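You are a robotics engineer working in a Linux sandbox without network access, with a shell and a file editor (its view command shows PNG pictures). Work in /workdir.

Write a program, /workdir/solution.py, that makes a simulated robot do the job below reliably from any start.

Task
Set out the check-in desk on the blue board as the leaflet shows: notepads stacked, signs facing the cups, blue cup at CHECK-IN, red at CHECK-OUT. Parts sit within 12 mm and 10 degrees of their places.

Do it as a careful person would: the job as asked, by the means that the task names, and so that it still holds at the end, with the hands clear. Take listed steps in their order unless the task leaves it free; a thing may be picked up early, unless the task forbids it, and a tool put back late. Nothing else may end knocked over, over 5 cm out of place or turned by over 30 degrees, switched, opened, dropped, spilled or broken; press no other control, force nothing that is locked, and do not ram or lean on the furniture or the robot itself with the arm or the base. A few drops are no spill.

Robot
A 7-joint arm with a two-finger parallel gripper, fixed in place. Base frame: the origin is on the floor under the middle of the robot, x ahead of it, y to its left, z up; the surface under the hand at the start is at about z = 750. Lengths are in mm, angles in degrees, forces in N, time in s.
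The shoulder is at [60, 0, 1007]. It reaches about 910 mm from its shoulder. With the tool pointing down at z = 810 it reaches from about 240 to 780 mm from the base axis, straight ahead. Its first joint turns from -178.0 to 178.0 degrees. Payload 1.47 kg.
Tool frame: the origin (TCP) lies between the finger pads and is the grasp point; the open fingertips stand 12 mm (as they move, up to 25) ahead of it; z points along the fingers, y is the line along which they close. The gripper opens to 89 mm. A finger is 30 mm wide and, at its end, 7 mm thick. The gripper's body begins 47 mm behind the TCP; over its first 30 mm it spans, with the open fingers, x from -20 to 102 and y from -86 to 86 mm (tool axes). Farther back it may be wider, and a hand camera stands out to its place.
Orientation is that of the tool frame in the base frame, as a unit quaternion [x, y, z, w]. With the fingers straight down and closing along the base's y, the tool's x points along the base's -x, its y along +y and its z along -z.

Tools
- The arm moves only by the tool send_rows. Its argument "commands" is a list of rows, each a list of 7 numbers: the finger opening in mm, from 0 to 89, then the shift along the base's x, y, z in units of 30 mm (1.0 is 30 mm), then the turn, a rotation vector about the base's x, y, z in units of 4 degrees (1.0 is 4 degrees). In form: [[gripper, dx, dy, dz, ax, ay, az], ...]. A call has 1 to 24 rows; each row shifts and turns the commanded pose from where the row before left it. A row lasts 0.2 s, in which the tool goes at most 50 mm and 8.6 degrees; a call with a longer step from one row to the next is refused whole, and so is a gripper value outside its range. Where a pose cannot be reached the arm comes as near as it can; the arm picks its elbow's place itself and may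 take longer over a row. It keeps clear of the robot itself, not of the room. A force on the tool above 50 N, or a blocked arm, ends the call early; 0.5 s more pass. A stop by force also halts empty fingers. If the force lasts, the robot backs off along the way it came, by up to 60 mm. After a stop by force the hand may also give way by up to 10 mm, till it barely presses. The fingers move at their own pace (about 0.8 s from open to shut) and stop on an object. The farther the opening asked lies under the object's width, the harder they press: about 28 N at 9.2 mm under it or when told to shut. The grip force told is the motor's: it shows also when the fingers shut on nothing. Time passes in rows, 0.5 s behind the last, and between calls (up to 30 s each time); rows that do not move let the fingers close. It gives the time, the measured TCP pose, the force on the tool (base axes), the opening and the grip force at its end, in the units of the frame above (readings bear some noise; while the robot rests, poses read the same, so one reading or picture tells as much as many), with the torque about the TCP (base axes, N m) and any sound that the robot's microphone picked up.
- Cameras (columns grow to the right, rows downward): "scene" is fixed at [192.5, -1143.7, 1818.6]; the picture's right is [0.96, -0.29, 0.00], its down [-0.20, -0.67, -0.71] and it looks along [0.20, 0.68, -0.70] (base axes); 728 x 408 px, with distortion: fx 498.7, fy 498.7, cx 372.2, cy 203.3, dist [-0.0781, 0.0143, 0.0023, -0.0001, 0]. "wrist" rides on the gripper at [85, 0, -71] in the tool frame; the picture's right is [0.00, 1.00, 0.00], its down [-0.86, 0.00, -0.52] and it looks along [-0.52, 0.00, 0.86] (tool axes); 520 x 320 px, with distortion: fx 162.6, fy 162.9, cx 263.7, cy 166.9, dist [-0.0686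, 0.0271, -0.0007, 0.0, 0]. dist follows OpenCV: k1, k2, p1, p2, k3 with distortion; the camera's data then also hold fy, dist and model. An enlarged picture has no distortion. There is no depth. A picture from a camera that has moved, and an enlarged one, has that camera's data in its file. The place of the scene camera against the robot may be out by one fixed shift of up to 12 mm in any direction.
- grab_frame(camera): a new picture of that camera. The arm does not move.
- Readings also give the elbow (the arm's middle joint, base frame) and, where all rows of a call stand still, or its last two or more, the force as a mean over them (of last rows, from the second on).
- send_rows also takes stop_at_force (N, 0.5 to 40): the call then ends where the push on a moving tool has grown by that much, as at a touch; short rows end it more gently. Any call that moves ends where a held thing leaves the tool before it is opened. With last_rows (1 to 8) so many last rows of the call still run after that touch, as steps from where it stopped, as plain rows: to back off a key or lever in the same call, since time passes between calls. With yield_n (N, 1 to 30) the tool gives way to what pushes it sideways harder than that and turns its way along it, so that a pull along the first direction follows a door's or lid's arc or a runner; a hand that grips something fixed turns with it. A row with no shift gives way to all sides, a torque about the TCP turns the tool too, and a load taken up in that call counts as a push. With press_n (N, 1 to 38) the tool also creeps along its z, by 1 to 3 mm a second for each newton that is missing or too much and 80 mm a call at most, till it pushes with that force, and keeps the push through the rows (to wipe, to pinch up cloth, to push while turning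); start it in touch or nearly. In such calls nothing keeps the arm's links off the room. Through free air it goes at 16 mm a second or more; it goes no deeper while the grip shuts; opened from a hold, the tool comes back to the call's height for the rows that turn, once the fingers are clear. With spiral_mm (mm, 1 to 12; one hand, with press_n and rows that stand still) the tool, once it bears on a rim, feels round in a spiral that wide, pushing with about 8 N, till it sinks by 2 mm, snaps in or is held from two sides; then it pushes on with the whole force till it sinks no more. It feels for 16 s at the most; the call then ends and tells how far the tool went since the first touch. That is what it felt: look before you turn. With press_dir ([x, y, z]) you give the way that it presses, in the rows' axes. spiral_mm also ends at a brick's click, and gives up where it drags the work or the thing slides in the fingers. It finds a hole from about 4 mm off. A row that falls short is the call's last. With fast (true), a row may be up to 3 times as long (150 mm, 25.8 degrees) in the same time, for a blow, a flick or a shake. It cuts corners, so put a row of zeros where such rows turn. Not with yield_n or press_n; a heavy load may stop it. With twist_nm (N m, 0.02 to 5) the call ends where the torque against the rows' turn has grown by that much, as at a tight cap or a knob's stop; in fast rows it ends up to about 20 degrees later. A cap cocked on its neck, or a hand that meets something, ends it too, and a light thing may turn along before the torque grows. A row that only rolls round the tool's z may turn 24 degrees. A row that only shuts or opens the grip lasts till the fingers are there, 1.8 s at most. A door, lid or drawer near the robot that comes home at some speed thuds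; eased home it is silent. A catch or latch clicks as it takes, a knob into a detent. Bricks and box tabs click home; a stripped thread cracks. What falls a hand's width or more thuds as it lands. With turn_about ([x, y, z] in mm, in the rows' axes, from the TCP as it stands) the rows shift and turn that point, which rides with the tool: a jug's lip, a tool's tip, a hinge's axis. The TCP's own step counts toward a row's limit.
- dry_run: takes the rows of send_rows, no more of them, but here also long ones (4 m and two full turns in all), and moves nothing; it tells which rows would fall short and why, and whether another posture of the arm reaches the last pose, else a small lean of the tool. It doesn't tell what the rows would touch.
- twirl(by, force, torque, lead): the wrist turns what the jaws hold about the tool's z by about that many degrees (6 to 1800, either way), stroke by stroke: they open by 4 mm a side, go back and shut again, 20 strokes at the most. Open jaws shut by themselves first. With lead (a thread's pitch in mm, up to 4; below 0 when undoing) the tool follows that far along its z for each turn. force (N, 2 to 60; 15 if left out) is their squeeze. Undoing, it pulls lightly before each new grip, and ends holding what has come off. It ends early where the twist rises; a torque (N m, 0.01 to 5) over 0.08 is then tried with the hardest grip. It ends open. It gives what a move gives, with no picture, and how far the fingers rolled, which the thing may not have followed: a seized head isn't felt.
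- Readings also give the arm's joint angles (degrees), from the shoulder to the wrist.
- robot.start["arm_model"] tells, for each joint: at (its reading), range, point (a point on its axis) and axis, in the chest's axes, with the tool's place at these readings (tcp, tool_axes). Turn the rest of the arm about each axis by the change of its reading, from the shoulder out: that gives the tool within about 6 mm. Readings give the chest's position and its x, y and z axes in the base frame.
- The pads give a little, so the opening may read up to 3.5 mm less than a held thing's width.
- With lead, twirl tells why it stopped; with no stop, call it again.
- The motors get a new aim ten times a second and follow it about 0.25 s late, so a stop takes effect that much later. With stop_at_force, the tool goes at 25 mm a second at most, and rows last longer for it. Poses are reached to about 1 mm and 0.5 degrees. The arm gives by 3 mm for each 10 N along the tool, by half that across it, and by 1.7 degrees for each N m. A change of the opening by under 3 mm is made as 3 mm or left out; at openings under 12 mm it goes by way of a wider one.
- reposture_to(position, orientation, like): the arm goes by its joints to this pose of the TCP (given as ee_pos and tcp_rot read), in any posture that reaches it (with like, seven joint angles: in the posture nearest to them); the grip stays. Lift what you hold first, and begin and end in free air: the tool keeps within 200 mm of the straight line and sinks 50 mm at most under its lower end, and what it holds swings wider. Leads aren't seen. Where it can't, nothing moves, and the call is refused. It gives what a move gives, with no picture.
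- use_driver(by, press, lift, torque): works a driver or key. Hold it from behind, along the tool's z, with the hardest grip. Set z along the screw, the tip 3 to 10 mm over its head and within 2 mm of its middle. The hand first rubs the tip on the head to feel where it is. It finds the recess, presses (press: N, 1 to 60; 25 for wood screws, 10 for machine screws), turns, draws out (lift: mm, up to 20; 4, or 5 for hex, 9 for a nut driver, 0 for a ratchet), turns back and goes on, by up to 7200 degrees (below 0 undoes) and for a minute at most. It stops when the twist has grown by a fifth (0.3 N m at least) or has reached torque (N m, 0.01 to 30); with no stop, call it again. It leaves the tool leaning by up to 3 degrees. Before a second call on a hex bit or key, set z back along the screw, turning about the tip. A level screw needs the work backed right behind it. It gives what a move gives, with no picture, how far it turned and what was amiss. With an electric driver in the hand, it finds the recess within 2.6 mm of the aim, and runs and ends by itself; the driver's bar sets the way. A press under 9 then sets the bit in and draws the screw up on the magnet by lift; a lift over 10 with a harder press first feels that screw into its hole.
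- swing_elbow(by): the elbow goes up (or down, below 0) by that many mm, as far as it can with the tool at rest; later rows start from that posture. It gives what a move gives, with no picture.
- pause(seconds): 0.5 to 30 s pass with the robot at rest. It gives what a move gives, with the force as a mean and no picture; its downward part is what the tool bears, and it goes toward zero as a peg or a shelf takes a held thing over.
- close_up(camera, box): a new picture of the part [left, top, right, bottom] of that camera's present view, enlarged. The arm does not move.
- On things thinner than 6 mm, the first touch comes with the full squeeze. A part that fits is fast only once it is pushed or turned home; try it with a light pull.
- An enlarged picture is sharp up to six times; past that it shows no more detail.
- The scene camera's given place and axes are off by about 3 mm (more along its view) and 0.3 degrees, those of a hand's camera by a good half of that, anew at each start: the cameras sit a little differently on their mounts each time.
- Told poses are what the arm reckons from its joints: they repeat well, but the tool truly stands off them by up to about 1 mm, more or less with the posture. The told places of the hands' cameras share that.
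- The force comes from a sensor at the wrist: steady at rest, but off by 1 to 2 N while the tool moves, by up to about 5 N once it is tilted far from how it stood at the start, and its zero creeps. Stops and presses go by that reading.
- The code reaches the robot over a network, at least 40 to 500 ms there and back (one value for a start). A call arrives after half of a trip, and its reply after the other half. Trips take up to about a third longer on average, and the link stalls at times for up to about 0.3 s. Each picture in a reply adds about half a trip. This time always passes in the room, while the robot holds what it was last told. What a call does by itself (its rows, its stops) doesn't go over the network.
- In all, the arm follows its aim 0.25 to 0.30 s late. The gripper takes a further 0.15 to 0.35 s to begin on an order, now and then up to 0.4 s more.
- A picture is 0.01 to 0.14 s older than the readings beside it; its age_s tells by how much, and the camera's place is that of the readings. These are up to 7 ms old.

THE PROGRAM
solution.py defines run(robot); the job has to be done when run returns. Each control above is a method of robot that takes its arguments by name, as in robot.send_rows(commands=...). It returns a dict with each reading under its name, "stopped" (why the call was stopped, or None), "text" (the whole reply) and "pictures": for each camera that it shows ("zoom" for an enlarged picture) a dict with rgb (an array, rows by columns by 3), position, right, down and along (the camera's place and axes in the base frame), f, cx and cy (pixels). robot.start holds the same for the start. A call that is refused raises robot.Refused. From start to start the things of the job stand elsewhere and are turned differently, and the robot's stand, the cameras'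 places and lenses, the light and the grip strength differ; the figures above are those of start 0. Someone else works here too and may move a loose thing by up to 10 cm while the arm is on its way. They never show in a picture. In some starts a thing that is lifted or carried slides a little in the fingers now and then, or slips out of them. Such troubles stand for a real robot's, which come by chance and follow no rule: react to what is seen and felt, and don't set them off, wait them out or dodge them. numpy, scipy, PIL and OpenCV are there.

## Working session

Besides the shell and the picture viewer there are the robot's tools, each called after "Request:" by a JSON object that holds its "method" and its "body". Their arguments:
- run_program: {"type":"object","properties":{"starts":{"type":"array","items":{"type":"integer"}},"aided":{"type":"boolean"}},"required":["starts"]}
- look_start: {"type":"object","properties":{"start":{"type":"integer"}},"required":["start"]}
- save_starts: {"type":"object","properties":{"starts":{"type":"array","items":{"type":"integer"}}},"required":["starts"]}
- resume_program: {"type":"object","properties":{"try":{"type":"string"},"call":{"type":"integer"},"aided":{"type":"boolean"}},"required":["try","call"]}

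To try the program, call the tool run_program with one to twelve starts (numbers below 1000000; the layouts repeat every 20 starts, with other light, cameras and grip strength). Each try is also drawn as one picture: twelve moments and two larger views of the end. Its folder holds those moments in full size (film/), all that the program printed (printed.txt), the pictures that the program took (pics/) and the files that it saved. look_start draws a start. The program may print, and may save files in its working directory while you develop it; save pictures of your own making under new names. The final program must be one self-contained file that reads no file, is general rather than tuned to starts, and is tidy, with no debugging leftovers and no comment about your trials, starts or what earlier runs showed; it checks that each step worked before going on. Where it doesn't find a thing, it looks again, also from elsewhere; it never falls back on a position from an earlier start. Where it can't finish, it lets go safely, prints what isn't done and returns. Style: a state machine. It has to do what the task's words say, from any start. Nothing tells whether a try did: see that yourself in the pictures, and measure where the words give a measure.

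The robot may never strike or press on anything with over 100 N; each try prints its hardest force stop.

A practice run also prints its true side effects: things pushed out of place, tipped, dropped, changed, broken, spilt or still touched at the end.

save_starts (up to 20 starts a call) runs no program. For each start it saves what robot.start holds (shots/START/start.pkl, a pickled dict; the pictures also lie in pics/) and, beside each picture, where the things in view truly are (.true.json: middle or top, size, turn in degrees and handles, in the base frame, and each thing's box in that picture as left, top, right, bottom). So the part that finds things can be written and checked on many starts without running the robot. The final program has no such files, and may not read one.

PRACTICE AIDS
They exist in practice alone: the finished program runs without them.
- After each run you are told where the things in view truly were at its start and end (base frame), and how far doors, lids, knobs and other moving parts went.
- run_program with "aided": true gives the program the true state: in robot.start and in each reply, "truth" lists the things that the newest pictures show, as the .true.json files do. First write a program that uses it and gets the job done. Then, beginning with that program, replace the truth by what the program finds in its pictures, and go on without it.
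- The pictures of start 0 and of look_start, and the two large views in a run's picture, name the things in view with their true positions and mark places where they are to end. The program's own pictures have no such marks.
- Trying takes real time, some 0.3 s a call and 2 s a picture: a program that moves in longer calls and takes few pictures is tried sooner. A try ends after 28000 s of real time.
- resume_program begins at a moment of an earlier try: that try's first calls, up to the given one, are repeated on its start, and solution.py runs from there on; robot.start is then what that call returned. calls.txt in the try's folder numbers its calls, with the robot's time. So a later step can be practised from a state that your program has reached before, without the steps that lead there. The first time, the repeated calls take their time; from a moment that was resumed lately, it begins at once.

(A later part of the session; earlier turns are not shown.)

```bash
cd /workdir && ls runs && tail -c 5000 runs/009_start1/printed.txt | tr -s '.' | tail -30
```

```text
002_start1
003_start0
004_start0
005_start0
006_start0
007_start0
008_start0
009_start1
009_start12
009_start19
009_start2
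  repo [ 460.4  106.7 1047.3] err [-0.1  1.1 -0.3] [ 0.1 -0.1  0.2] want [ 12 -22   2 129   3  62 -91] q [ 12 -22   2 129   2  61 -91] None
  repo [ 412.7 -108.9 1073.1] err [-0.2  0.5  0.5] [0.4 0.  0. ] want [-22 -40   3 142   5  55 -48] q [-21 -40   2 142   4  55 -48] None
Traceback (most recent call last):
  File "solution.py", line 687, in run
    x.setup()
    ~~~~~~~^^
  File "solution.py", line 620, in setup
    s.log=[];s.survey('survey')
             ~~~~~~~~^^^^^^^^^^
  File "solution.py", line 615, in survey
    goal=shift(60)@turn('z',bearing)@shift(r,0,z)@leaning(0,lean);q,_=s.pl.best_posture([goal],[]);s.travel(goal,q);s.arm.rest()
                                                                                                   ~~~~~~~~^^^^^^^^
  File "solution.py", line 599, in travel
    a.reposture(B,q1)
    ~~~~~~~~~~~^^^^^^
  File "solution.py", line 346, in reposture
    self.reading = self.robot.reposture_to(
                   ~~~~~~~~~~~~~~~~~~~~~~~^
Refused: it found no way there; nothing moved

.
```

```bash
cd /workdir && cat src/a_core.py
```

```text
"""Sets out the check-in desk on the blue board, in the order of the leaflet."""
import itertools
from dataclasses import dataclass

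import cv2
import numpy as np
from scipy.optimize import least_squares
from scipy.spatial.transform import Rotation

# --------------------------------------------------------------------------
# Frames (4 x 4 matrices; mm and degrees)
# --------------------------------------------------------------------------


def shift(x=0.0, y=0.0, z=0.0):
    T = np.eye(4)
    T[:3, 3] = x, y, z
    return T


def turn(axis, angle):
    T = np.eye(4)
    T[:3, :3] = Rotation.from_euler(axis, angle, degrees=True).as_matrix()
    return T


def flat(x, y, z, yaw):
    return shift(x, y, z) @ turn("z", yaw)


def apply(T, points):
    return np.asarray(points, float) @ T[:3, :3].T + T[:3, 3]


def inverse(T):
    return np.linalg.inv(T)


def wrap(angle):
    return (angle + 180.0) % 360.0 - 180.0


def yaw_of(T):
    return np.degrees(np.arctan2(T[1, 0], T[0, 0]))


def difference(A, B):
    """The shift and the rotation vector that lead from frame A to frame B."""
    return B[:3, 3] - A[:3, 3], Rotation.from_matrix(B[:3, :3] @ A[:3, :3].T).as_rotvec(degrees=True)


def blend(A, B, t):
    move, spin = difference(A, B)
    T = shift(*(A[:3, 3] + t * move))
    T[:3, :3] = Rotation.from_rotvec(t * spin, degrees=True).as_matrix() @ A[:3, :3]
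    return T


def line(A, B, step=20.0, swing=5.0):
    """Frames from A (left out) to B, no farther apart than the given step and swing."""
    move, spin = difference(A, B)
    n = max(1, int(np.ceil(max(np.linalg.norm(move) / step, np.linalg.norm(spin) / swing))))
    return [blend(A, B, (i + 1) / n) for i in range(n)]


def leaning(heading, lean, roll=0.0):
    """The tool pointing down, its tip swung towards `heading` by `lean`, the camera on that side."""
    return turn("z", heading) @ turn("y", -lean) @ turn("x", 180) @ turn("z", roll)


# --------------------------------------------------------------------------
# Shapes of the parts, and their places as the leaflet shows them
# --------------------------------------------------------------------------

TABLE = 750.0
BOARD_THICKNESS = 6.0
RAIL_HEIGHT = 24.0
RACK_BACK = 185.5
PAD_DEPTH, PAD_WIDTH, PAD_THICKNESS = 177.0, 210.0, 5.6
PAD_REST, SIGN_REST = 40.0, 20.0
SIGN_DEPTH, SIGN_WIDTH, SIGN_FACE, SIGN_LEAN = 67.0, 206.0, 55.5, 34.0
HOLDER_FLOOR, NESTING = 4.0, 8.3


def box(x0, x1, y0, y1, z0, z1):
    return "box", np.array([x0 + x1, y0 + y1, z0 + z1]) / 2, np.array([x1 - x0, y1 - y0, z1 - z0]) / 2


def drum(radius, z0, z1):
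    return "drum", np.array([0, 0, z0 + z1]) / 2, np.array([radius, radius, (z1 - z0) / 2])


# A part's frame lies in the middle of its foot, with x pointing away from the robot once it is placed.
SOLIDS = {
    "pot": [drum(46, 0, 100)],
    "eraser": [box(-70, 70, -26, 26, 0, 38)],
    "notepad": [box(-89, 89, -105, 105, 0, 6)],
    "sign": [box(-34, 34, -103, 103, 0, 2), box(-34, -14, -103, 103, 0, 28), box(-18, 0, -103, 103, 0, 47)],
    "holder": [drum(30, 0, 31)],
    "cup": [drum(29, 0, 40), drum(34, 40, 80)],
    "gel": [drum(21, 0, 80), drum(13, 80, 104)],
    "notepad rest": [box(-60, 60, -68, 68, -PAD_REST, 0)],
    "sign rest": [box(-40, 40, -68, 68, -SIGN_REST, 0)],
    "rack": [box(24, RACK_BACK, 52, 68, 0, RAIL_HEIGHT), box(24, RACK_BACK, -68, -52, 0, RAIL_HEIGHT),
             box(RACK_BACK, RACK_BACK + 10, -105, 105, 0, 40)],
    "floor": [box(-2000, 2000, -2000, 2000, -500, 0)],
    "column": [drum(66, -300, 60)],
    "screen": [box(0, 200, -270, 270, -50, 300)],
}
ROUND = ("pot", "holder", "cup", "gel")
PAD_PLACE = RACK_BACK - PAD_DEPTH / 2

# Name, kind and place in the board's frame, in the order of the leaflet's steps.
LEAFLET = [
    ("pen pot", "pot", (113.5, 200, 0)),
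    ("eraser", "eraser", (113.5, -200, 0)),
    ("lower notepad", "notepad", (PAD_PLACE, 0, RAIL_HEIGHT)),
    ("upper notepad", "notepad", (PAD_PLACE, 0, RAIL_HEIGHT + PAD_THICKNESS)),
    ("CHECK-IN sign", "sign", (-52, 150, 0)),
    ("CHECK-OUT sign", "sign", (-52, -150, 0)),
    ("CHECK-IN holder", "holder", (-142.5, 150, 0)),
    ("CHECK-OUT holder", "holder", (-142.5, -150, 0)),
    ("blue cup", "cup", (-142.5, 150, HOLDER_FLOOR)),
    ("red cup", "cup", (-142.5, -150, HOLDER_FLOOR)),
    ("hand gel", "gel", (-142.5, 0, 0)),
]


def distance(obstacles, points):
    """Distance from each point to the nearest of the obstacles, given as (kind, frame)."""
    nearest = np.full(points.shape[:-1], np.inf)
    for kind, T in obstacles:
        local = (points - T[:3, 3]) @ T[:3, :3]
        for shape, middle, half in SOLIDS[kind]:
            d = np.abs(local - middle)
            if shape == "drum":
                d = np.stack([np.hypot(d[..., 0], d[..., 1]), d[..., 2]], -1) - half[1:]
            else:
                d = d - half
            nearest = np.minimum(nearest, np.linalg.norm(np.maximum(d, 0), axis=-1) + np.minimum(d.max(-1), 0))
    return nearest


def hull_points(kind):
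    """Points on the outside of a part, as rows of x, y, z and a radius of zero."""
    points = []
    for shape, middle, half in SOLIDS[kind]:
        if shape == "drum":
            angles = np.radians(np.arange(0, 360, 30))
            unit = [(np.cos(a), np.sin(a), z) for a in angles for z in (-1, 0, 1)] + [(0, 0, -1)]
        else:
            unit = list(itertools.product(*(np.linspace(-1, 1, 2 + int(h / 13)) for h in half)))
        points.append(middle + half * np.array(unit))
    return np.pad(np.vstack(points), ((0, 0), (0, 1)))


# --------------------------------------------------------------------------
# Model of the hand and the arm
# --------------------------------------------------------------------------

CAMERA_IN_TOOL = np.array([85.0, 0.0, -71.0])
WRIST_IN_TOOL = np.array([0.0, 0.0, -247.0])


def fingertip(opening):
    """How far the fingertips stand ahead of the TCP."""
    return float(np.interp(opening, [0, 25, 50, 70, 89], [24, 24, 22, 18.5, 12]))


def hand_points(opening):
    """Spheres (x, y, z, radius in the tool frame) that outline the hand."""
    tip, half = fingertip(opening), opening / 2
    knuckle_y = np.interp(opening, [4, 25, 50, 89], [54, 63, 73, 86])
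    knuckle_z = np.interp(opening, [4, 25, 50, 89], [-39, -42, -52, -70])
    side = [(x, half + y, tip - z, 0) for x in (-15, 0, 15) for y in (0, 7) for z in (0, 20, 40)]
    side += [(x, half + 14, tip - z, 0) for x in (-8, 8) for z in (9, 28)]
    side += [(0, half + 12, tip - 47, 10), (0, half + 26, tip - 60, 9),
             (0, knuckle_y - 5, knuckle_z - 5, 7), (0, knuckle_y - 9, knuckle_z - 18, 8)]
    side += [(x * hx, y, z, 8) for z, hx in ((-55, 16), (-80, 20), (-110, 25), (-145, 29))
             for x in (-1, 0, 1) for y in (15, 42)]
    side += [(-55, 17, z, 0) for z in (-82, -120)]
    side = np.array(side, float)
    rest = [(91, 0, -84, 23), (60, 0, -110, 10), (0, 0, -180, 48), (0, 0, -220, 46), (0, 0, -260, 50)]
    return np.vstack([side, side * [1, -1, 1, 1], rest])


def clearance(obstacles, frames, spheres):
    """The least gap between the obstacles and the spheres, for each of the frames that carry them."""
    frames = np.reshape(frames, (-1, 4, 4))
    points = spheres[:, :3] @ frames[:, :3, :3].transpose(0, 2, 1) + frames[:, None, :3, 3]
    return (distance(obstacles, points) - spheres[:, 3]).min(1)


class Kinematics:
    """Forward and inverse kinematics for many postures at once."""

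    def __init__(self, start):
        model = start["arm_model"]
        chest = shift(*start["chest position"])
        chest[:3, :3] = np.array(start["chest axes"], float).T
        self.zero = np.array(model["at"], float)
        self.low, self.high = np.array(model["range"], float).T
        self.points = apply(chest, model["point"])
        axes = np.array(model["axis"], float) @ chest[:3, :3].T
        self.axes = axes / np.linalg.norm(axes, axis=1, keepdims=True)
        self.tool = shift(*apply(chest, model["tcp"]))
        self.tool[:3, :3] = Rotation.from_matrix(chest[:3, :3] @ np.array(model["tool_axes"], float).T).as_matrix()
        self.shoulder = self.points[1]

    def forward(self, q):
        """Tool frames, and a point and the axis of each joint."""
        R, t = np.tile(np.eye(3), (len(q), 1, 1)), np.zeros((len(q), 3))
        points, axes = [], []
        for i in range(7):
            points.append(R @ self.points[i] + t)
            axes.append(R @ self.axes[i])
            R = R @ Rotation.from_rotvec(np.outer(q[:, i] - self.zero[i], self.axes[i]), degrees=True).as_matrix()
            t = points[-1] - R @ self.points[i]
        T = np.tile(np.eye(4), (len(q), 1, 1))
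        T[:, :3, :3], T[:, :3, 3] = R, t
        return T @ self.tool, np.stack(points, 1), np.stack(axes, 1)

    def solve(self, goal, q, rounds=40):
        """Postures near q that reach the goal, with the elbow kept up; and by how much they miss it."""
        q = np.array(q, float)
        for i in range(rounds + 1):
            T, points, axes = self.forward(q)
            spin = Rotation.from_matrix(goal[:3, :3] @ T[:, :3, :3].transpose(0, 2, 1)).as_rotvec()
            error = np.hstack([goal[:3, 3] - T[:, :3, 3], 200 * spin])
            if i == rounds:
                return q, np.linalg.norm(error, axis=1)
            J = np.concatenate([np.cross(axes, T[:, None, :3, 3] - points), 200 * axes], 2).transpose(0, 2, 1)
            J_inv = J.transpose(0, 2, 1) @ np.linalg.inv(J @ J.transpose(0, 2, 1) + 50 * np.eye(6))
            wish = 0.3 * (np.clip(self.low + 20 - q, 0, None) - np.clip(q - self.high + 20, 0, None))
            wish[:, 2] -= 0.15 * q[:, 2]
            wish = wish[..., None] * (i < rounds - 2)
            step = (np.degrees(J_inv @ error[..., None]) + wish - J_inv @ J @ wish)[..., 0]
            step *= 20 / np.maximum(np.abs(step).max(1, keepdims=True), 20)
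            q = np.clip(q + step, self.low + 2, self.high - 2)

    def bearing(self, point):
        return np.degrees(np.arctan2(point[1] - self.shoulder[1], point[0] - self.shoulder[0]))

    def postures(self, goal):
        """The distinct elbow-up postures that reach the goal."""
        heading = self.bearing(apply(goal, WRIST_IN_TOOL))
        seeds = [(heading, 10, 0, 110, q5, q6, q7)
                 for q5, q6 in ((0, 60), (0, -40), (90, 70), (-90, 70), (70, -60), (-70, -60)) for q7 in (-100, 0, 100)]
        q, miss = self.solve(goal, seeds)
        found = []
        for posture in q[(miss < 1) & (np.abs(q[:, 2]) < 60)]:
            if all(np.abs(posture - other).max() > 25 for other in found):
                found.append(posture)
        return np.reshape(found, (-1, 7))

    def follow(self, frames, q):
        """Postures along a path (step, posture, joint) from each first posture, and the strain of each."""
        track, strain = [], np.zeros(len(q))
        for T in frames:
            reached, miss = self.solve(T, q, 5)
            margin = np.minimum(reached - self.low, self.high - reached)
            strain = np.maximum(strain, 10 * miss + np.clip(np.abs(reached - q).max(1) - 12, 0, None)
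                                + np.clip([25, 20, 25, 8, 25, 15, 30] - margin, 0, None).sum(1)
                                + 0.5 * np.clip(45 - reached[:, 3], 0, None))
            q = reached
            track.append(q)
        return np.array(track), strain

    def forearm_clearance(self, obstacles, q):
        _, points, axes = self.forward(q)
        spheres = [points[:, 4] - axes[:, 4] * back for back in (0, 70, 140, 210)]
        return (distance(obstacles, np.stack(spheres, 1)) - [60, 48, 48, 52]).min(1)


# --------------------------------------------------------------------------
# Moving the arm
# --------------------------------------------------------------------------


class Trouble(Exception):
    """A step did not go as planned."""


class Arm:
    def __init__(self, robot):
        self.robot = robot
        self.model = Kinematics(robot.start)
        self.reading = robot.start
        self.opening = float(robot.start["width"])

    @property
    def pose(self):
        T = shift(*self.reading["ee_pos"])
        T[:3, :3] = Rotation.from_quat(self.reading["tcp_rot"]).as_matrix()
        return T

    @property
    def joints(self):
        return np.array(self.reading["joint angles"], float)

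    @property
    def width(self):
        return self.reading["width"]

    @property
    def force(self):
        return np.array(self.reading["contact_force"], float)

    def rows(self, frames):
        rows, last = [], self.pose
        for goal in frames:
            for T in line(last, goal, 45, 8):
                move, spin = difference(last, T)
                rows.append([self.opening, *(move / 30).tolist(), *(spin / 4).tolist()])
                last = T
        return rows

    def follow(self, frames, **guard):
        """Runs through the frames, one a row. Tells why it was stopped, or None."""
        rows = self.rows(frames) + [[self.opening] + [0.0] * 6]
        for i in range(0, len(rows), 24):
            self.reading = self.robot.send_rows(commands=rows[i:i + 24], **guard)
            if self.reading["stopped"]:
                DBG("stopped:", self.reading["stopped"], self.reading["ee_pos"], self.force)
                return self.reading["stopped"]
        DBG("  at", np.round(frames[-1][:3, 3], 1), "err", *np.round(difference(frames[-1], self.pose), 1), "F", self.force, "w", self.width, "q", self.joints.round().astype(int))
        return None

    def move(self, goal, step=25.0, swing=5.0, **guard):
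        return self.follow(line(self.pose, goal, step, swing), **guard)

    def misses(self, goal, by=4.0):
        move, spin = difference(self.pose, goal)
        return np.linalg.norm(move) > by or np.linalg.norm(spin) > by / 2

    def grip(self, opening):
        self.opening = float(opening)
        self.reading = self.robot.send_rows(commands=[[self.opening] + [0.0] * 6] * 3)
        DBG("  grip", opening, "->", self.width, self.reading["gripper_force"], "F", self.force, self.reading["wrist_torque"], self.reading["ee_pos"])
        return self.width

    def rest(self, seconds=0.5):
        self.reading = self.robot.pause(seconds=seconds)

    def reposture(self, goal, q):
        self.reading = self.robot.reposture_to(
            position=goal[:3, 3].tolist(), orientation=Rotation.from_matrix(goal[:3, :3]).as_quat().tolist(),
            like=np.round(q, 1).tolist())
        DBG("  repo", np.round(goal[:3, 3], 1), "err", *np.round(difference(goal, self.pose), 1), "want", np.round(q).astype(int), "q", self.joints.round().astype(int), self.reading["stopped"])
        return self.reading["stopped"]
```

```bash
cd /workdir && cat src/b_plan.py; cat dev/exp1.py
```

```text
# --------------------------------------------------------------------------
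# Grasps and paths
# --------------------------------------------------------------------------


@dataclass
class Grasp:
    """One way to take and set down a part. Frames are the tool's, relative to the part at rest."""
    way_in: list          # the hovering place, the place round the part, and any move before the jaws shut
    hold: np.ndarray      # relative to the part while it is carried
    landing: np.ndarray   # where the part touches down
    way_out: list         # after the jaws have opened
    opening: float        # on the way in
    squeeze: float        # the opening asked while the part is held
    release: float        # on the way out
    width: tuple          # the range that the opening reads while the part is held
    cost: float = 0.0


def plain_grasp(hold, rise, opening, squeeze, width, cost):
    hover = shift(0, 0, rise) @ hold
    return Grasp([hover, hold], hold, hold, [hover], opening, squeeze, opening, width, cost)


def wall_grasps(radius, height, depth, taper, opening, width):
    """Pinches of a round wall, one finger inside, the tips `depth` below the rim."""
    grasps = []
    for heading, side, lean in itertools.product(range(0, 360, 15), (1, -1), (0, 12, 24, 34)):
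        hold = (turn("z", heading) @ shift(0, side * radius, height) @ turn("x", -side * taper)
                @ shift(0, 0, -depth / 2) @ leaning(0, lean) @ shift(0, 0, depth / 2 - fingertip(0)))
        grasps.append(plain_grasp(hold, depth + 45, opening, 0, width, lean / 8))
    return grasps


def outer_grasps(headings, leans, height, bite, size, opening, squeeze, rise, along=(0,)):
    """Grips across a part from above that bear at `height`, with the tips `bite` beyond that."""
    return [plain_grasp(turn("z", heading) @ shift(x, 0, height) @ leaning(0, lean) @ shift(0, 0, bite - fingertip(size)),
                        rise, opening, squeeze, (size - 9, size + 5), lean / 8 + abs(x) / 10)
            for heading, lean, x in itertools.product(headings, leans, along)]


def sign_grasps():
    """Pinches of the sign's face; the card is never squeezed edge to edge.

    Where the arm cannot reach along the face's slope, the closing jaws tip the sign onto its front edge."""
    grasps = []
    for tip, along, slant, side in itertools.product((0, 17, 34), range(-75, 76, 25), (0, 15, 30, 45, 55), (1, -1)):
        on_face = shift(0, along, SIGN_FACE - 12) @ leaning(90 * side, slant) @ shift(0, 0, 8 - fingertip(0))
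        face, tipped = (shift(-SIGN_DEPTH / 2) @ turn("y", SIGN_LEAN - t) for t in (0, tip))
        hold, entry = face @ on_face, tipped @ on_face
        opening = 22 + 1.8 * SIGN_FACE * np.sin(np.radians(tip))
        grasps.append(Grasp([shift(*tipped[:3, 2] * 65) @ entry, entry], hold, hold, [shift(*face[:3, 2] * 65) @ hold],
                            opening, 0, 20, (-1, 4), abs(along) / 20 + slant / 15 + tip / 6))
    return grasps


def notepad_grasps(overhang):
    """Pinches of the notepad's near edge, which is set down `overhang` short of its place.

    The hand is too deep to lie level over the desk. It comes in pitched down and lifts the edge on its
    lower finger till pad and jaws are parallel; it sets the far edge down first and rolls out the same way."""
    grasps = []
    for pitch, skew, roll in itertools.product((12, 20, 28), (0, -15, 15, -28, 28), (90, -90)):
        def jaws(angle, under):
            """The tool, pitched by the angle, with the edge that far under its middle plane."""
            bite = 24 - 0.15 * abs(skew)
            return turn("y", angle) @ shift(0, 0, under) @ leaning(skew, 90, roll) @ shift(0, 0, bite - fingertip(0))

        def tilted(pivot):
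            return shift(pivot - PAD_DEPTH / 2) @ turn("y", pitch) @ shift(-pivot)

        edge = shift(-PAD_DEPTH / 2)
        entry = edge @ jaws(25, 10)
        lifted = tilted(PAD_DEPTH / 2 + 60) @ jaws(0, PAD_THICKNESS / 2)
        down = shift(-overhang, 0, -1) @ edge @ jaws(34, 13)
        grasps.append(Grasp([shift(-50, 0, 25) @ entry, entry, lifted], edge @ jaws(0, PAD_THICKNESS / 2),
                            shift(-overhang) @ tilted(PAD_DEPTH) @ jaws(0, PAD_THICKNESS / 2),
                            [down, shift(-38, 0, 12) @ down], 28, 0, 26, (1.5, 9), (pitch - 12) / 6 + abs(skew) / 5))
    return grasps


def grasps_for(name, kind):
    every_way = range(0, 360, 15)
    if kind == "pot":
        return wall_grasps(44, 100, 30, 3.5, 26, (-1, 9))
    if kind == "eraser":
        return outer_grasps((0, 180), (0, 12, 24), 22, 10, 52, 72, 40, 70, along=(-10, 0, 10))
    if kind == "notepad":
        return notepad_grasps(16 if name == "lower notepad" else 32)
    if kind == "sign":
        return sign_grasps()
    if kind == "holder":
        return outer_grasps(every_way, (0, 12, 24, 34), 22, 9, 60, 76, 50, 60)
    if name == "red cup":
        return outer_grasps(every_way, (0,), 78.5, 4.5, 68, 80, 62, 45)
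    if kind == "cup":
        return outer_grasps(every_way, (0, 12, 24), 80, 16, 68, 84, 62, 65)
    return outer_grasps(every_way, (0, 12, 24, 34), 62, 10, 42, 62, 30, 85)


def load_points(kind, grasp):
    """The hand with the part in it."""
    part = hull_points(kind)
    part[:, :3] = apply(inverse(grasp.hold), part[:, :3])
    return np.vstack([hand_points(grasp.width[1]), part])


def through(frames, step=20.0, swing=5.0):
    return frames[:1] + [T for A, B in zip(frames, frames[1:]) for T in line(A, B, step, swing)]


@dataclass
class Plan:
    grasp: Grasp
    source: np.ndarray    # the part's frame when it was planned
    spin: float           # a round part is set down turned by this angle
    posture: np.ndarray   # at the hovering place
    frames: list
    cost: float


class Planner:
    def __init__(self, model):
        self.model = model
        self.column = [("column", shift(*model.shoulder))]

    def arc(self, A, B, height):
        """The tool's way from A to B, with the wrist going round the robot's column."""
        wrists = [apply(T, WRIST_IN_TOOL) for T in (A, B)]
        radius = [np.hypot(*(w - self.model.shoulder)[:2]) for w in wrists]
        bearing = [self.model.bearing(w) for w in wrists]
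        swung = bearing[1] - bearing[0]
        span = max(np.linalg.norm(difference(A, B)[0]), np.hypot(np.radians(swung) * max(radius), radius[1] - radius[0]))
        n = int(max(span / 22, np.linalg.norm(difference(A, B)[1]) / 4, abs(swung) / 4, 3))
        frames = []
        for t in np.linspace(0, 1, n + 1):
            t = 0.5 * t + 0.5 * t * t * (3 - 2 * t)
            T = turn("z", t * wrap(yaw_of(B @ inverse(A)))) @ blend(A, turn("z", -wrap(yaw_of(B @ inverse(A)))) @ B, t)
            angle, r = np.radians(bearing[0] + t * swung), radius[0] + t * (radius[1] - radius[0])
            wrist = self.model.shoulder[:2] + r * np.array([np.cos(angle), np.sin(angle)])
            T[:3, 3] = *(wrist - (T[:3, :3] @ WRIST_IN_TOOL)[:2]), height
            frames.append(T)
        return frames

    def carry(self, A, B, spheres, obstacles, gap=18.0):
        """The lowest way from A to over B that keeps the spheres clear of the obstacles, or None."""
        frames = np.array(self.arc(A, B, max(A[2, 3], B[2, 3])))
        for rise in range(0, 260, 10):
            raised = shift(0, 0, rise) @ frames
            if all(clearance(obstacles, part, spheres).min() > gap for part in (raised[::6], raised)):
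                return line(A, raised[0], 15)[:-1] + list(raised)
        return None

    def best_posture(self, frames, obstacles):
        """The first posture from which the arm follows the frames most easily, and its cost."""
        q = self.model.postures(frames[0])
        if not len(q):
            return None, np.inf
        track, strain = self.model.follow(frames, q)
        gaps = self.model.forearm_clearance(obstacles + self.column, track.reshape(-1, 7)).reshape(track.shape[:2]).min(0)
        cost = strain + np.clip(25 - gaps, 0, None) + np.abs(track[..., [4, 6]]).max(0).sum(1) / 100
        return q[cost.argmin()], cost.min()

    def end_cost(self, part, frames, openings, obstacles):
        """For each grasp, how cramped and how awkward the hand is in its frames at one end of the way."""
        tools = part @ np.array(frames)
        things = [o for o in obstacles if o[0] != "floor" and np.linalg.norm((o[1] - part)[:2, 3]) < 500]
        gap = np.zeros(len(tools))
        for opening in set(openings):
            some = np.array(openings) == opening
            gaps = clearance(things, tools[some], hand_points(opening))
            gap[some] = gaps.reshape(-1, tools.shape[1]).min(1)
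        tools = tools[:, -1]
        wrists = tools[:, :3, 3] + tools[:, :3, :3] @ WRIST_IN_TOOL - self.model.shoulder
        reach = np.linalg.norm(wrists, axis=1)
        camera_side = (tools[:, :2, 0] * wrists[:, :2]).sum(1) / np.linalg.norm(wrists[:, :2], axis=1)
        return (np.clip(20 - gap, 0, None) ** 2 / 20 + np.clip(reach - 640, 0, None) / 10 + 1 - camera_side
                + 100 * ((gap < 1) | (reach > 725)))

    def plans(self, kind, source, target, grasps, at_source, at_target, on_the_way):
        """Grasps and postures that suit both ends of the way, the best first."""
        swung = self.model.bearing(target[:3, 3]) - self.model.bearing(source[:3, 3]) + yaw_of(source) - yaw_of(target)
        spins = [swung + extra for extra in (0, -30, 30, -60, 60)] if kind in ROUND else [0]
        first = self.end_cost(source, [g.way_in[:2] for g in grasps], [g.opening for g in grasps], at_source)
        options = []
        for spin in spins:
            last = self.end_cost(target @ turn("z", spin), [[g.way_out[0], g.landing] for g in grasps],
                                 [g.release for g in grasps], at_target)
            costs = first + last + [g.cost for g in grasps] + abs(spin - spins[0]) / 60
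            options += [(cost, i, spin) for i, cost in enumerate(costs) if cost < 100]
        found = []
        for cost, i, spin in sorted(options)[:40]:
            if found and cost + 3 > min(plan.cost for plan in found):
                break
            g, goal = grasps[i], target @ turn("z", spin)
            way = self.carry(source @ g.way_in[-1], goal @ g.landing, load_points(kind, g), on_the_way)
            if way is not None:
                frames = (through([source @ T for T in g.way_in]) + way[:-1]
                          + through([way[-1]] + [goal @ T for T in [g.landing] + g.way_out]))
                posture, strain = self.best_posture(frames, on_the_way)
                if strain < 100:
                    found.append(Plan(g, source, spin, posture, frames, cost + strain))
        found.sort(key=lambda plan: plan.cost)
        DBG("  plans", len(found), [(round(float(b.cost), 1), round(b.grasp.cost, 1), b.grasp.opening, np.round(b.grasp.hold[:3, 2], 2).tolist(), np.round(b.grasp.hold[:3, 3]).tolist(), round(b.spin), b.posture.round().tolist()) for b in found[:1]])
        return found

    def swing_is_free(self, q0, q1, spheres, obstacles):
        n = int(np.abs(q1 - q0).max() / 3) + 2
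        q = np.linspace(q0, q1, n)
        gaps = np.minimum(clearance(obstacles + self.column, self.model.forward(q)[0], spheres),
                          self.model.forearm_clearance(obstacles + self.column, q))
        steps = np.arange(n)
        needed = np.minimum(45, np.minimum(gaps[0] - 3 + 1.5 * steps, gaps[-1] - 3 + 1.5 * steps[::-1]))
        return bool((gaps > needed).all())

def DBG(*a): print(*a)
NAMES={'mesh pen pot':'pot','whiteboard eraser':'eraser','yellow notepad':'notepad','hand gel':'gel','check-in sign':'sign','check-out sign':'sign','cup holder':'holder','blue paper cup':'cup','red paper cup':'cup'}
def tframe(t):
    k=NAMES[t['name']];c=t['centre']
    return flat(c[0],c[1],t['foot_top_z'][0],{'notepad':t['yaw']+90,'sign':t['yaw']+90,'eraser':t['yaw']}.get(k,0))
class X:
    def __init__(s,robot):
        s.robot=robot;s.arm=Arm(robot);s.pl=Planner(s.arm.model);s.th={};s.fixed=[]
    def truth(s):
        return s.robot.grab_frame(camera='scene')['truth']+s.robot.grab_frame(camera='wrist')['truth']
    def show(s,kind):
        seen=set()
        for t in s.truth():
            if (NAMES.get(t['name'])==kind or (kind in t['name'] and 'now' in t)) and str(t['centre']) not in seen:
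                seen.add(str(t['centre']));print('   TRUE',t['name'],t['centre'],t.get('yaw'),t.get('tilt'),t.get('foot_top_z'),t.get('now'))
    def obs(s,skip=(),far=None):
        foot=max(s.board[0,3]+320,far or 0)
        return s.fixed+[('screen',shift(foot,s.board[1,3],TABLE)@turn('y',27))]+[(k,T) for n,(k,T) in s.th.items() if n not in skip]
    def travel(s,goal,q):
        a=s.arm;obs=s.obs() if s.th else [];hand=hand_points(a.opening)
        for up0,up1 in sorted(itertools.product((0,50,100,160,220),repeat=2),key=sum):
            A=shift(0,0,up0)@a.pose;B=shift(0,0,up1)@goal
            (q0,),(m0,)=a.model.solve(A,[a.joints],12) if up0 else ([a.joints],[0])
            (q1,),(m1,)=a.model.solve(B,[q],12)
            if m0<2 and m1<2 and s.pl.swing_is_free(q0,q1,hand,obs): break
        else: raise Trouble('no way')
        print('  travel',up0,up1)
        if up0: a.move(A,40)
        q0=a.joints;n=int(np.abs(q1-q0).max()/60)+1
        for i in range(1,n):
            qi=q0+(q1-q0)*i/n;a.reposture(a.model.forward(qi[None])[0][0],qi)
        a.reposture(B,q1)
        a.move(goal,30)
    def zoom(s,P,half=130):
        c=s.robot.start['pictures']['scene'];d=np.asarray(P)-c['position'];z=d@c['along']
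        u=c['f']*(d@c['right'])/z+c['cx'];v=c['f']*(d@c['down'])/z+c['cy'];h=half*c['f']/z
        s.robot.close_up(camera='scene',box=[max(0,u-1.78*h),max(0,v-h),min(728,u+1.78*h),min(408,v+h)])
    def rec(s,tag,r,key):
        s.log.append(dict(tag=tag,pic=r['pictures'][key],truth=r.get('truth'),tool=s.arm.pose,width=s.arm.width,time=s.arm.reading['time']))
    def wzoom(s,tag,P,half):
        r=s.robot.grab_frame(camera='wrist');s.rec(tag+':wide',r,'wrist');c=r['pictures']['wrist']
        d=np.asarray(P)-c['position'];z=d@c['along'];x,y=(d@c['right'])/z,(d@c['down'])/z;g=1-0.0686*(x*x+y*y)+0.0271*(x*x+y*y)**2
        u=c['f']*x*g+c['cx'];v=c['f']*y*g+c['cy'];h=min(159,half*c['f']/z)
        u=np.clip(u,1.62*h,520-1.62*h);v=np.clip(v,h,320-h)
        s.rec(tag+':zoom',s.robot.close_up(camera='wrist',box=[u-1.62*h,v-h,u+1.62*h,v+h]),'zoom')
    def survey(s,tag):
        for k,(bearing,r,z,lean) in enumerate([(-50,330,1080,35),(-8,300,1090,40),(35,330,1080,35),(-8,560,1050,15)]):
            goal=shift(60)@turn('z',bearing)@shift(r,0,z)@leaning(0,lean);q,_=s.pl.best_posture([goal],[]);s.travel(goal,q);s.arm.rest()
            s.rec(f'{tag}{k}:wide',s.robot.grab_frame(camera='wrist'),'wrist')
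            for x in (0,120,240): s.rec(f'{tag}{k}:tile',s.robot.close_up(camera='wrist',box=[x,25,x+280,197]),'zoom')
            s.rec(f'{tag}{k}:scene',s.robot.grab_frame(camera='scene'),'scene')
    def setup(s):
        s.log=[];s.survey('survey')
        T=sum([e['truth'] for e in s.log[-5:]],[])+s.truth();L={}
        for t in T:
            if t['name'] in NAMES or t['name']=='desk board': L[(t['name'],t['centre'][1])]=t
        for t in sum([e['truth'] for e in s.log],[])+s.robot.start['truth']:
            if (t['name'] in NAMES or t['name']=='desk board') and sum(k[0]==t['name'] for k in L)<(2 if t['name'] in('yellow notepad','cup holder') else 1): L[(t['name'],t['centre'][1])]=t
        g=lambda n:[L[k] for k in sorted(L,reverse=True) if k[0]==n]
        b=g('desk board')[0];s.board=flat(b['centre'][0],b['centre'][1],756,b['yaw']+90)
        src=g('mesh pen pot')+g('whiteboard eraser')+g('yellow notepad')+g('check-in sign')+g('check-out sign')+g('cup holder')+g('blue paper cup')+g('red paper cup')+g('hand gel')
        assert len(src)==11,[t['name'] for t in src]
        s.fixed=[('floor',shift(0,0,756)),('rack',s.board)];s.tn={}
        for (n,k,_),t in zip(LEAFLET,src):
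            s.th[n]=(k,tframe(t));s.tn[n]=t['name']
            if k in('notepad','sign'): s.fixed.append((k+' rest',tframe(t)))
    def true(s,n,near,T=None):
        c=[t for t in (T or s.truth()) if t['name']==s.tn[n]]
        return min(c,key=lambda t:np.linalg.norm(np.array(t['centre'])-near)) if c else None
    def inhand(s,tag,n):
        t=s.true(n,s.arm.pose[:3,3])
        if t: print('  INHAND',tag,n,np.round(apply(inverse(s.arm.pose),t['centre'])),'yaw',round(wrap(t['yaw']-yaw_of(s.arm.pose))),'tilt',t['tilt'],'c',t['centre'],'w',s.arm.width,s.arm.reading['gripper_force'])
    def moved(s,n,when):
        k,T=s.th[n];t=s.true(n,T[:3,3])
        if t and np.linalg.norm((tframe(t)-T)[:3,3])>5:
            print('  MOVED',when,n,T[:3,3],yaw_of(T),'->',t['centre'],yaw_of(tframe(t)),t['tilt'],'tool',s.arm.pose[:3,3],s.arm.reading['time']);s.th[n]=(k,tframe(t));return True
    def simple(s,n,k,target):
        a=s.arm;s.moved(n,'before');source=s.th[n][1]
        skip=[n]+{'red cup':['blue cup','CHECK-IN holder'],'blue cup':['red cup']}.get(n,[])
        far=source[0,3]+45 if k in ROUND else None
        tskip=skip+({'red cup':['CHECK-OUT holder'],'blue cup':['CHECK-IN holder'],'upper notepad':['lower notepad']}.get(n,[]))
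        way_obs=s.obs([n]+(['red cup'] if n=='blue cup' else []),far)
        so=[o for o in s.obs(skip,far) if not (k=='notepad' and o[0]=='notepad rest')]
        plans=s.pl.plans(k,source,target,grasps_for(n,k),so,[o for o in s.obs(tskip) if not (k=='notepad' and o[0]=='rack')],way_obs)
        plan=plans[0]
        g=plan.grasp;pick=source@g.way_in[1];goal=target@turn('z',plan.spin);place=goal@g.landing
        half={'notepad':130,'sign':110,'eraser':85}.get(k,70);mid=[0,0,{'pot':60,'cup':50,'gel':60}.get(k,15)]
        a.grip(g.opening);s.travel(source@g.way_in[0],plan.posture);s.wzoom('hover '+n,apply(source,mid),half)
        if s.moved(n,'at hover'): return s.simple(n,k,target)
        fr=[plan.frames[i] for i in np.linspace(0,len(plan.frames)-1,24).round().astype(int)]
        rows=[[g.opening,*(m/30).tolist(),*(w/4).tolist()] for m,w in (difference(A,B) for A,B in zip([a.pose]+fr,fr))]
        print('  DRY',s.robot.dry_run(commands=rows)['text'])
        a.move(pick,10,stop_at_force=6)
        if s.moved(n,'at pick'):
            a.move(source@g.way_in[0]);return s.simple(n,k,target)
        for T in g.way_in[2:]: a.move(source@T,4,2)
        a.grip(g.squeeze)
        a.move(shift(0,0,20)@a.pose,5);s.inhand('lift',n)
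        way=s.pl.carry(a.pose,place,load_points(k,g),way_obs)
        why=a.follow(way);s.inhand('over',n);s.wzoom('held '+n,apply(a.pose@inverse(g.hold),mid),half)
        if why:
            a.rest(1.5);s.inhand('DROPPED',n);s.zoom(a.pose[:3,3]-[0,0,60],200);a.move(shift(0,0,60)@a.pose);del s.th[n];return
        a.move(shift(0,0,15)@place);s.inhand('low',n);a.move(shift(0,0,-1)@place,4,stop_at_force=3)
        a.grip(g.release)
        for T in g.way_out: a.move(goal@T,5 if k=='notepad' else 15,2.5)
        s.th[n]=(k,target)
        if n=='blue cup': s.th['red cup']=(k,target@shift(0,0,NESTING))
        if k=='notepad':
            over=16 if n.startswith('lower') else 32
            P=target@shift(-PAD_DEPTH/2-15-over-12,0,-3+fingertip(70))@leaning(0,0)
            q,_=s.pl.best_posture([shift(0,0,100)@P],way_obs);s.travel(shift(0,0,100)@P,q);a.grip(70);s.wzoom('unpushed '+n,target[:3,3],130);s.show('notepad');a.move(shift(0,0,20)@P);a.move(P,10,stop_at_force=5)
            a.move(shift(over+12+4)@P,4,stop_at_force=4)
            a.move(shift(-10)@a.pose,5);a.move(shift(0,0,100)@a.pose)
        s.wzoom('placed '+n,apply(target,mid),half)
        t=s.true(n,target[:3,3]+[0,0,3]);print('  PLACED',n,t and (np.round((tframe(t)-target)[:3,3]),t['yaw'],t['tilt']))
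def run(robot):
    import pickle,traceback
    x=X(robot)
    try:
        x.setup()
        for n,k,p in LEAFLET:
            print('==',n,x.arm.reading['time']);target=x.board@shift(*p)
            x.simple(n,k,target)
        x.survey('final')
    except Exception: print(traceback.format_exc())
    pickle.dump(x.log,open('log.pkl','wb'))
    print('.'*3000)
```

```bash
cd /workdir && cat runs/009_start1/calls.txt | cut -c1-400; for d in runs/009_start{2,12,19}; do head -4 $d/printed.txt | cut -c1-200; done; grep -n "repo\|travel" runs/008_start0/printed.txt | cut -c1-190 | head -60
```

```text
1 2.6 s reposture_to
2 4.4 s reposture_to
  travel 0 0
  repo [ 434.7  -53.7 1055.7] err [-0.4 -0.5  0.3] [-0.3 -0.  -0.1] want [ 42 -43 -43 133 -20  67 -97] q [ 42 -44 -43 133 -20  67 -97] None
  repo [ 366.4 -154.2 1095.7] err [ 0.2 -0.1 -0.2] [-0.1 -0.  -0.1] want [ -7 -51 -19 144  -6  58 -52] q [ -7 -51 -19 144  -7  58 -51] None
Traceback (most recent call last):
Traceback (most recent call last):
Traceback (most recent call last):
1:  travel 0 0
2:  repo [ 387.9  124.6 1047.4] err [-0.2 -0.5  0.2] [ 0.1  0.1 -0.2] want [ 19 -31   1 134   2  70 -71] q [ 20 -31  -1 134   2  70 -70] None
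3:  repo [ 400.  -60. 1080.] err [-0.1 -0.7 -0.3] [ 0.3  0.2 -0.2] want [-13 -38   1 136   4  68 -14] q [-12 -38   0 136   4  68 -13] None
9:  travel 0 0
10:  repo [ 505.1 -215.6 1051.7] err [-0.1 -0.6 -0.6] [0.1 0.2 0.2] want [-26  -3   0 109   0  67 -11] q [-23  -3  -3 109   0  67 -11] None
11:  repo [ 530.8 -408.2  919. ] err [0.5 1.5 0.1] [ 0.  -0.1  0.1] want [-39  32   0  81  -4  66  -8] q [-40  32   0  82  -3  66  -8] None
31:  travel 0 100
32:  repo [535.  257.  953.6] err [0.5 0.2 0.1] [ 0.1 -0.  -0.2] want [ 29  14  -1 102   0  64  30] q [ 28  14   0 102   0  64  31] None
52:  travel 160 100
54:  repo [470.2 165.3 927.2] err [-0.3  0.2  0.2] [-0.2 -0.1  0.1] want [ 41  19  -9 101 -18  89   6] q [ 39  19  -7 101 -18  89   7] None
55:  repo [184.1 331.  925.6] err [-0.6 -0.2  0.3] [ 0.1 -0.2  0.1] want [ 99  16   0 120 -42 100  48] q [ 96  16   3 120 -43 100  48] None
89:  travel 0 50
90:  repo [ 389.6 -179.4  834.5] err [ 0.   0.3 -0. ] [-0.1  0.1  0.1] want [ 28  -7 -36 160 -97  51  35] q [ 29  -8 -37 160 -97  51  35] None
91:  repo [ 368.9 -166.5  854.1] err [ 0.3 -0.1 -0.1] [0.1 0.  0. ] want [  6 -11 -18 151 -49  51  10] q [  6 -10 -18 151 -48  51  10] None
92:  repo [ 420.  -100.   903.5] err [0.7 0.2 0.1] [0.  0.2 0.1] want [-15 -14   0 142   0  51 -15] q [-14 -13  -1 142   0  52 -15] None
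110:  travel 0 100
111:  repo [ 374.  -292.1  865.3] err [0.3 0.  0.5] [0.  0.1 0. ] want [-55   8  -1 128  34  60 -29] q [-54   8  -2 128  34  60 -29] None
112:  repo [ 200.9 -523.   924.1] err [0.6 1.2 0. ] [-0.1 -0.   0.1] want [-97  22   0 112  69  76 -42] q [-96  22  -2 112  69  76 -43] None
150:  travel 50 0
152:  repo [416.4 -40.5 861.7] err [-0.1 -0.3 -0.1] [ 0.2 -0.  -0.2] want [-38 -22  20 165  91  38 -40] q [-36 -22  18 165  90  37 -40] None
153:  repo [404.1 -38.2 856.7] err [-0.2 -0.2  0.2] [-0.  -0.2 -0. ] want [-27 -17  10 157  45  40 -28] q [-25 -17   9 157  45  40 -28] None
154:  repo [ 401.  -100.   859.1] err [ 0.3 -0.6  0.5] [-0.1 -0.  -0.2] want [-16 -12   0 149   0  43 -16] q [-16 -12  -1 149   0  43 -16] None
172:  travel 0 50
173:  repo [ 638.8 -240.8  923.2] err [ 0.4 -0.5  0.2] [ 0.   0.2 -0.1] want [-27  25  -1  96  23  50 -46] q [-28  25   1  96  22  50 -45] None
174:  repo [ 740.3 -418.   939.8] err [-0.1  0.1  0.1] [-0.3  0.1  0.1] want [-40  57   0  48  46  56 -77] q [-40  58   0  48  45  56 -77] None
205:  travel 160 100
207:  repo [520.7  49.2 956.3] err [-0.1 -0.3 -0.2] [-0.1  0.2  0.2] want [-10  16   9  98  13  88 -50] q [-10  17  10  98  13  88 -50] None
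208:  repo [647.5  93.7 947.1] err [ 0.2  0.  -0.1] [ 0.2  0.3 -0.1] want [  9  28   4  83 -10  73  -5] q [  8  28   5  82 -10  73  -4] None
209:  repo [746.1 241.1 987. ] err [-0.  -0.4 -0.8] [-0.   0.2 -0.1] want [ 28  39  -1  68 -33  58  40] q [ 29  39  -4  68 -31  58  39] None
239:  travel 50 50
241:  repo [708.  -15.  893.2] err [-0.4 -0.8  0.5] [-0.1  0.  -0.1] want [-1 39 -1 73  1 67 43] q [ 0 39 -1 74  1 67 43] None
265:  travel 0 50
266:  repo [517.   -3.  915.6] err [-0.8  0.8 -0.3] [ 0.1  0.  -0.3] want [ -3  -3   2 130   4  47  11] q [ -1  -3   0 131   4  47  12] None
267:  repo [ 689.7 -160.   893. ] err [0.3 0.3 1. ] [0.2 0.2 0.1] want [-14  30  -1  91   5  47 -18] q [-15  30  -1  91   5  47 -18] None
291:  travel 0 0
292:  repo [ 560.4 -176.9  905.1] err [ 1.   0.1 -0.3] [-0.1  0.2 -0. ] want [-12  11  -7 116  -1  47  -9] q [-12  11  -7 115  -2  48  -9] None
293:  repo [706.  123.  897.8] err [-0.1 -1.3  0.6] [-0.   0.1 -0.2] want [11 42  0 69  0 70 -4] q [10 42  0 69  0 70 -4] None
318:  travel 0 0
319:  repo [302.5  50.  901.8] err [0.5 0.4 0. ] [-0.1 -0.1  0.1] want [ 11 -43   1 164   1  59  -4] q [ 10 -43   2 164   1  59  -4] None
343:  travel 0 0
344:  repo [ 505.2 -312.6  944.8] err [ 0.2  0.4 -0.3] [-0.1  0.1 -0.2] want [-22  11 -12 110  -4  53  -2] q [-22  11 -12 110  -4  53  -2] None
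345:  repo [ 711.5 -261.3  909.4] err [-0.9 -0.9 -0.2] [ 0.1 -0.2 -0. ] want [-22  41  -1  72   2  55  -8] q [-22  40  -1  72   3  55  -9] None
```

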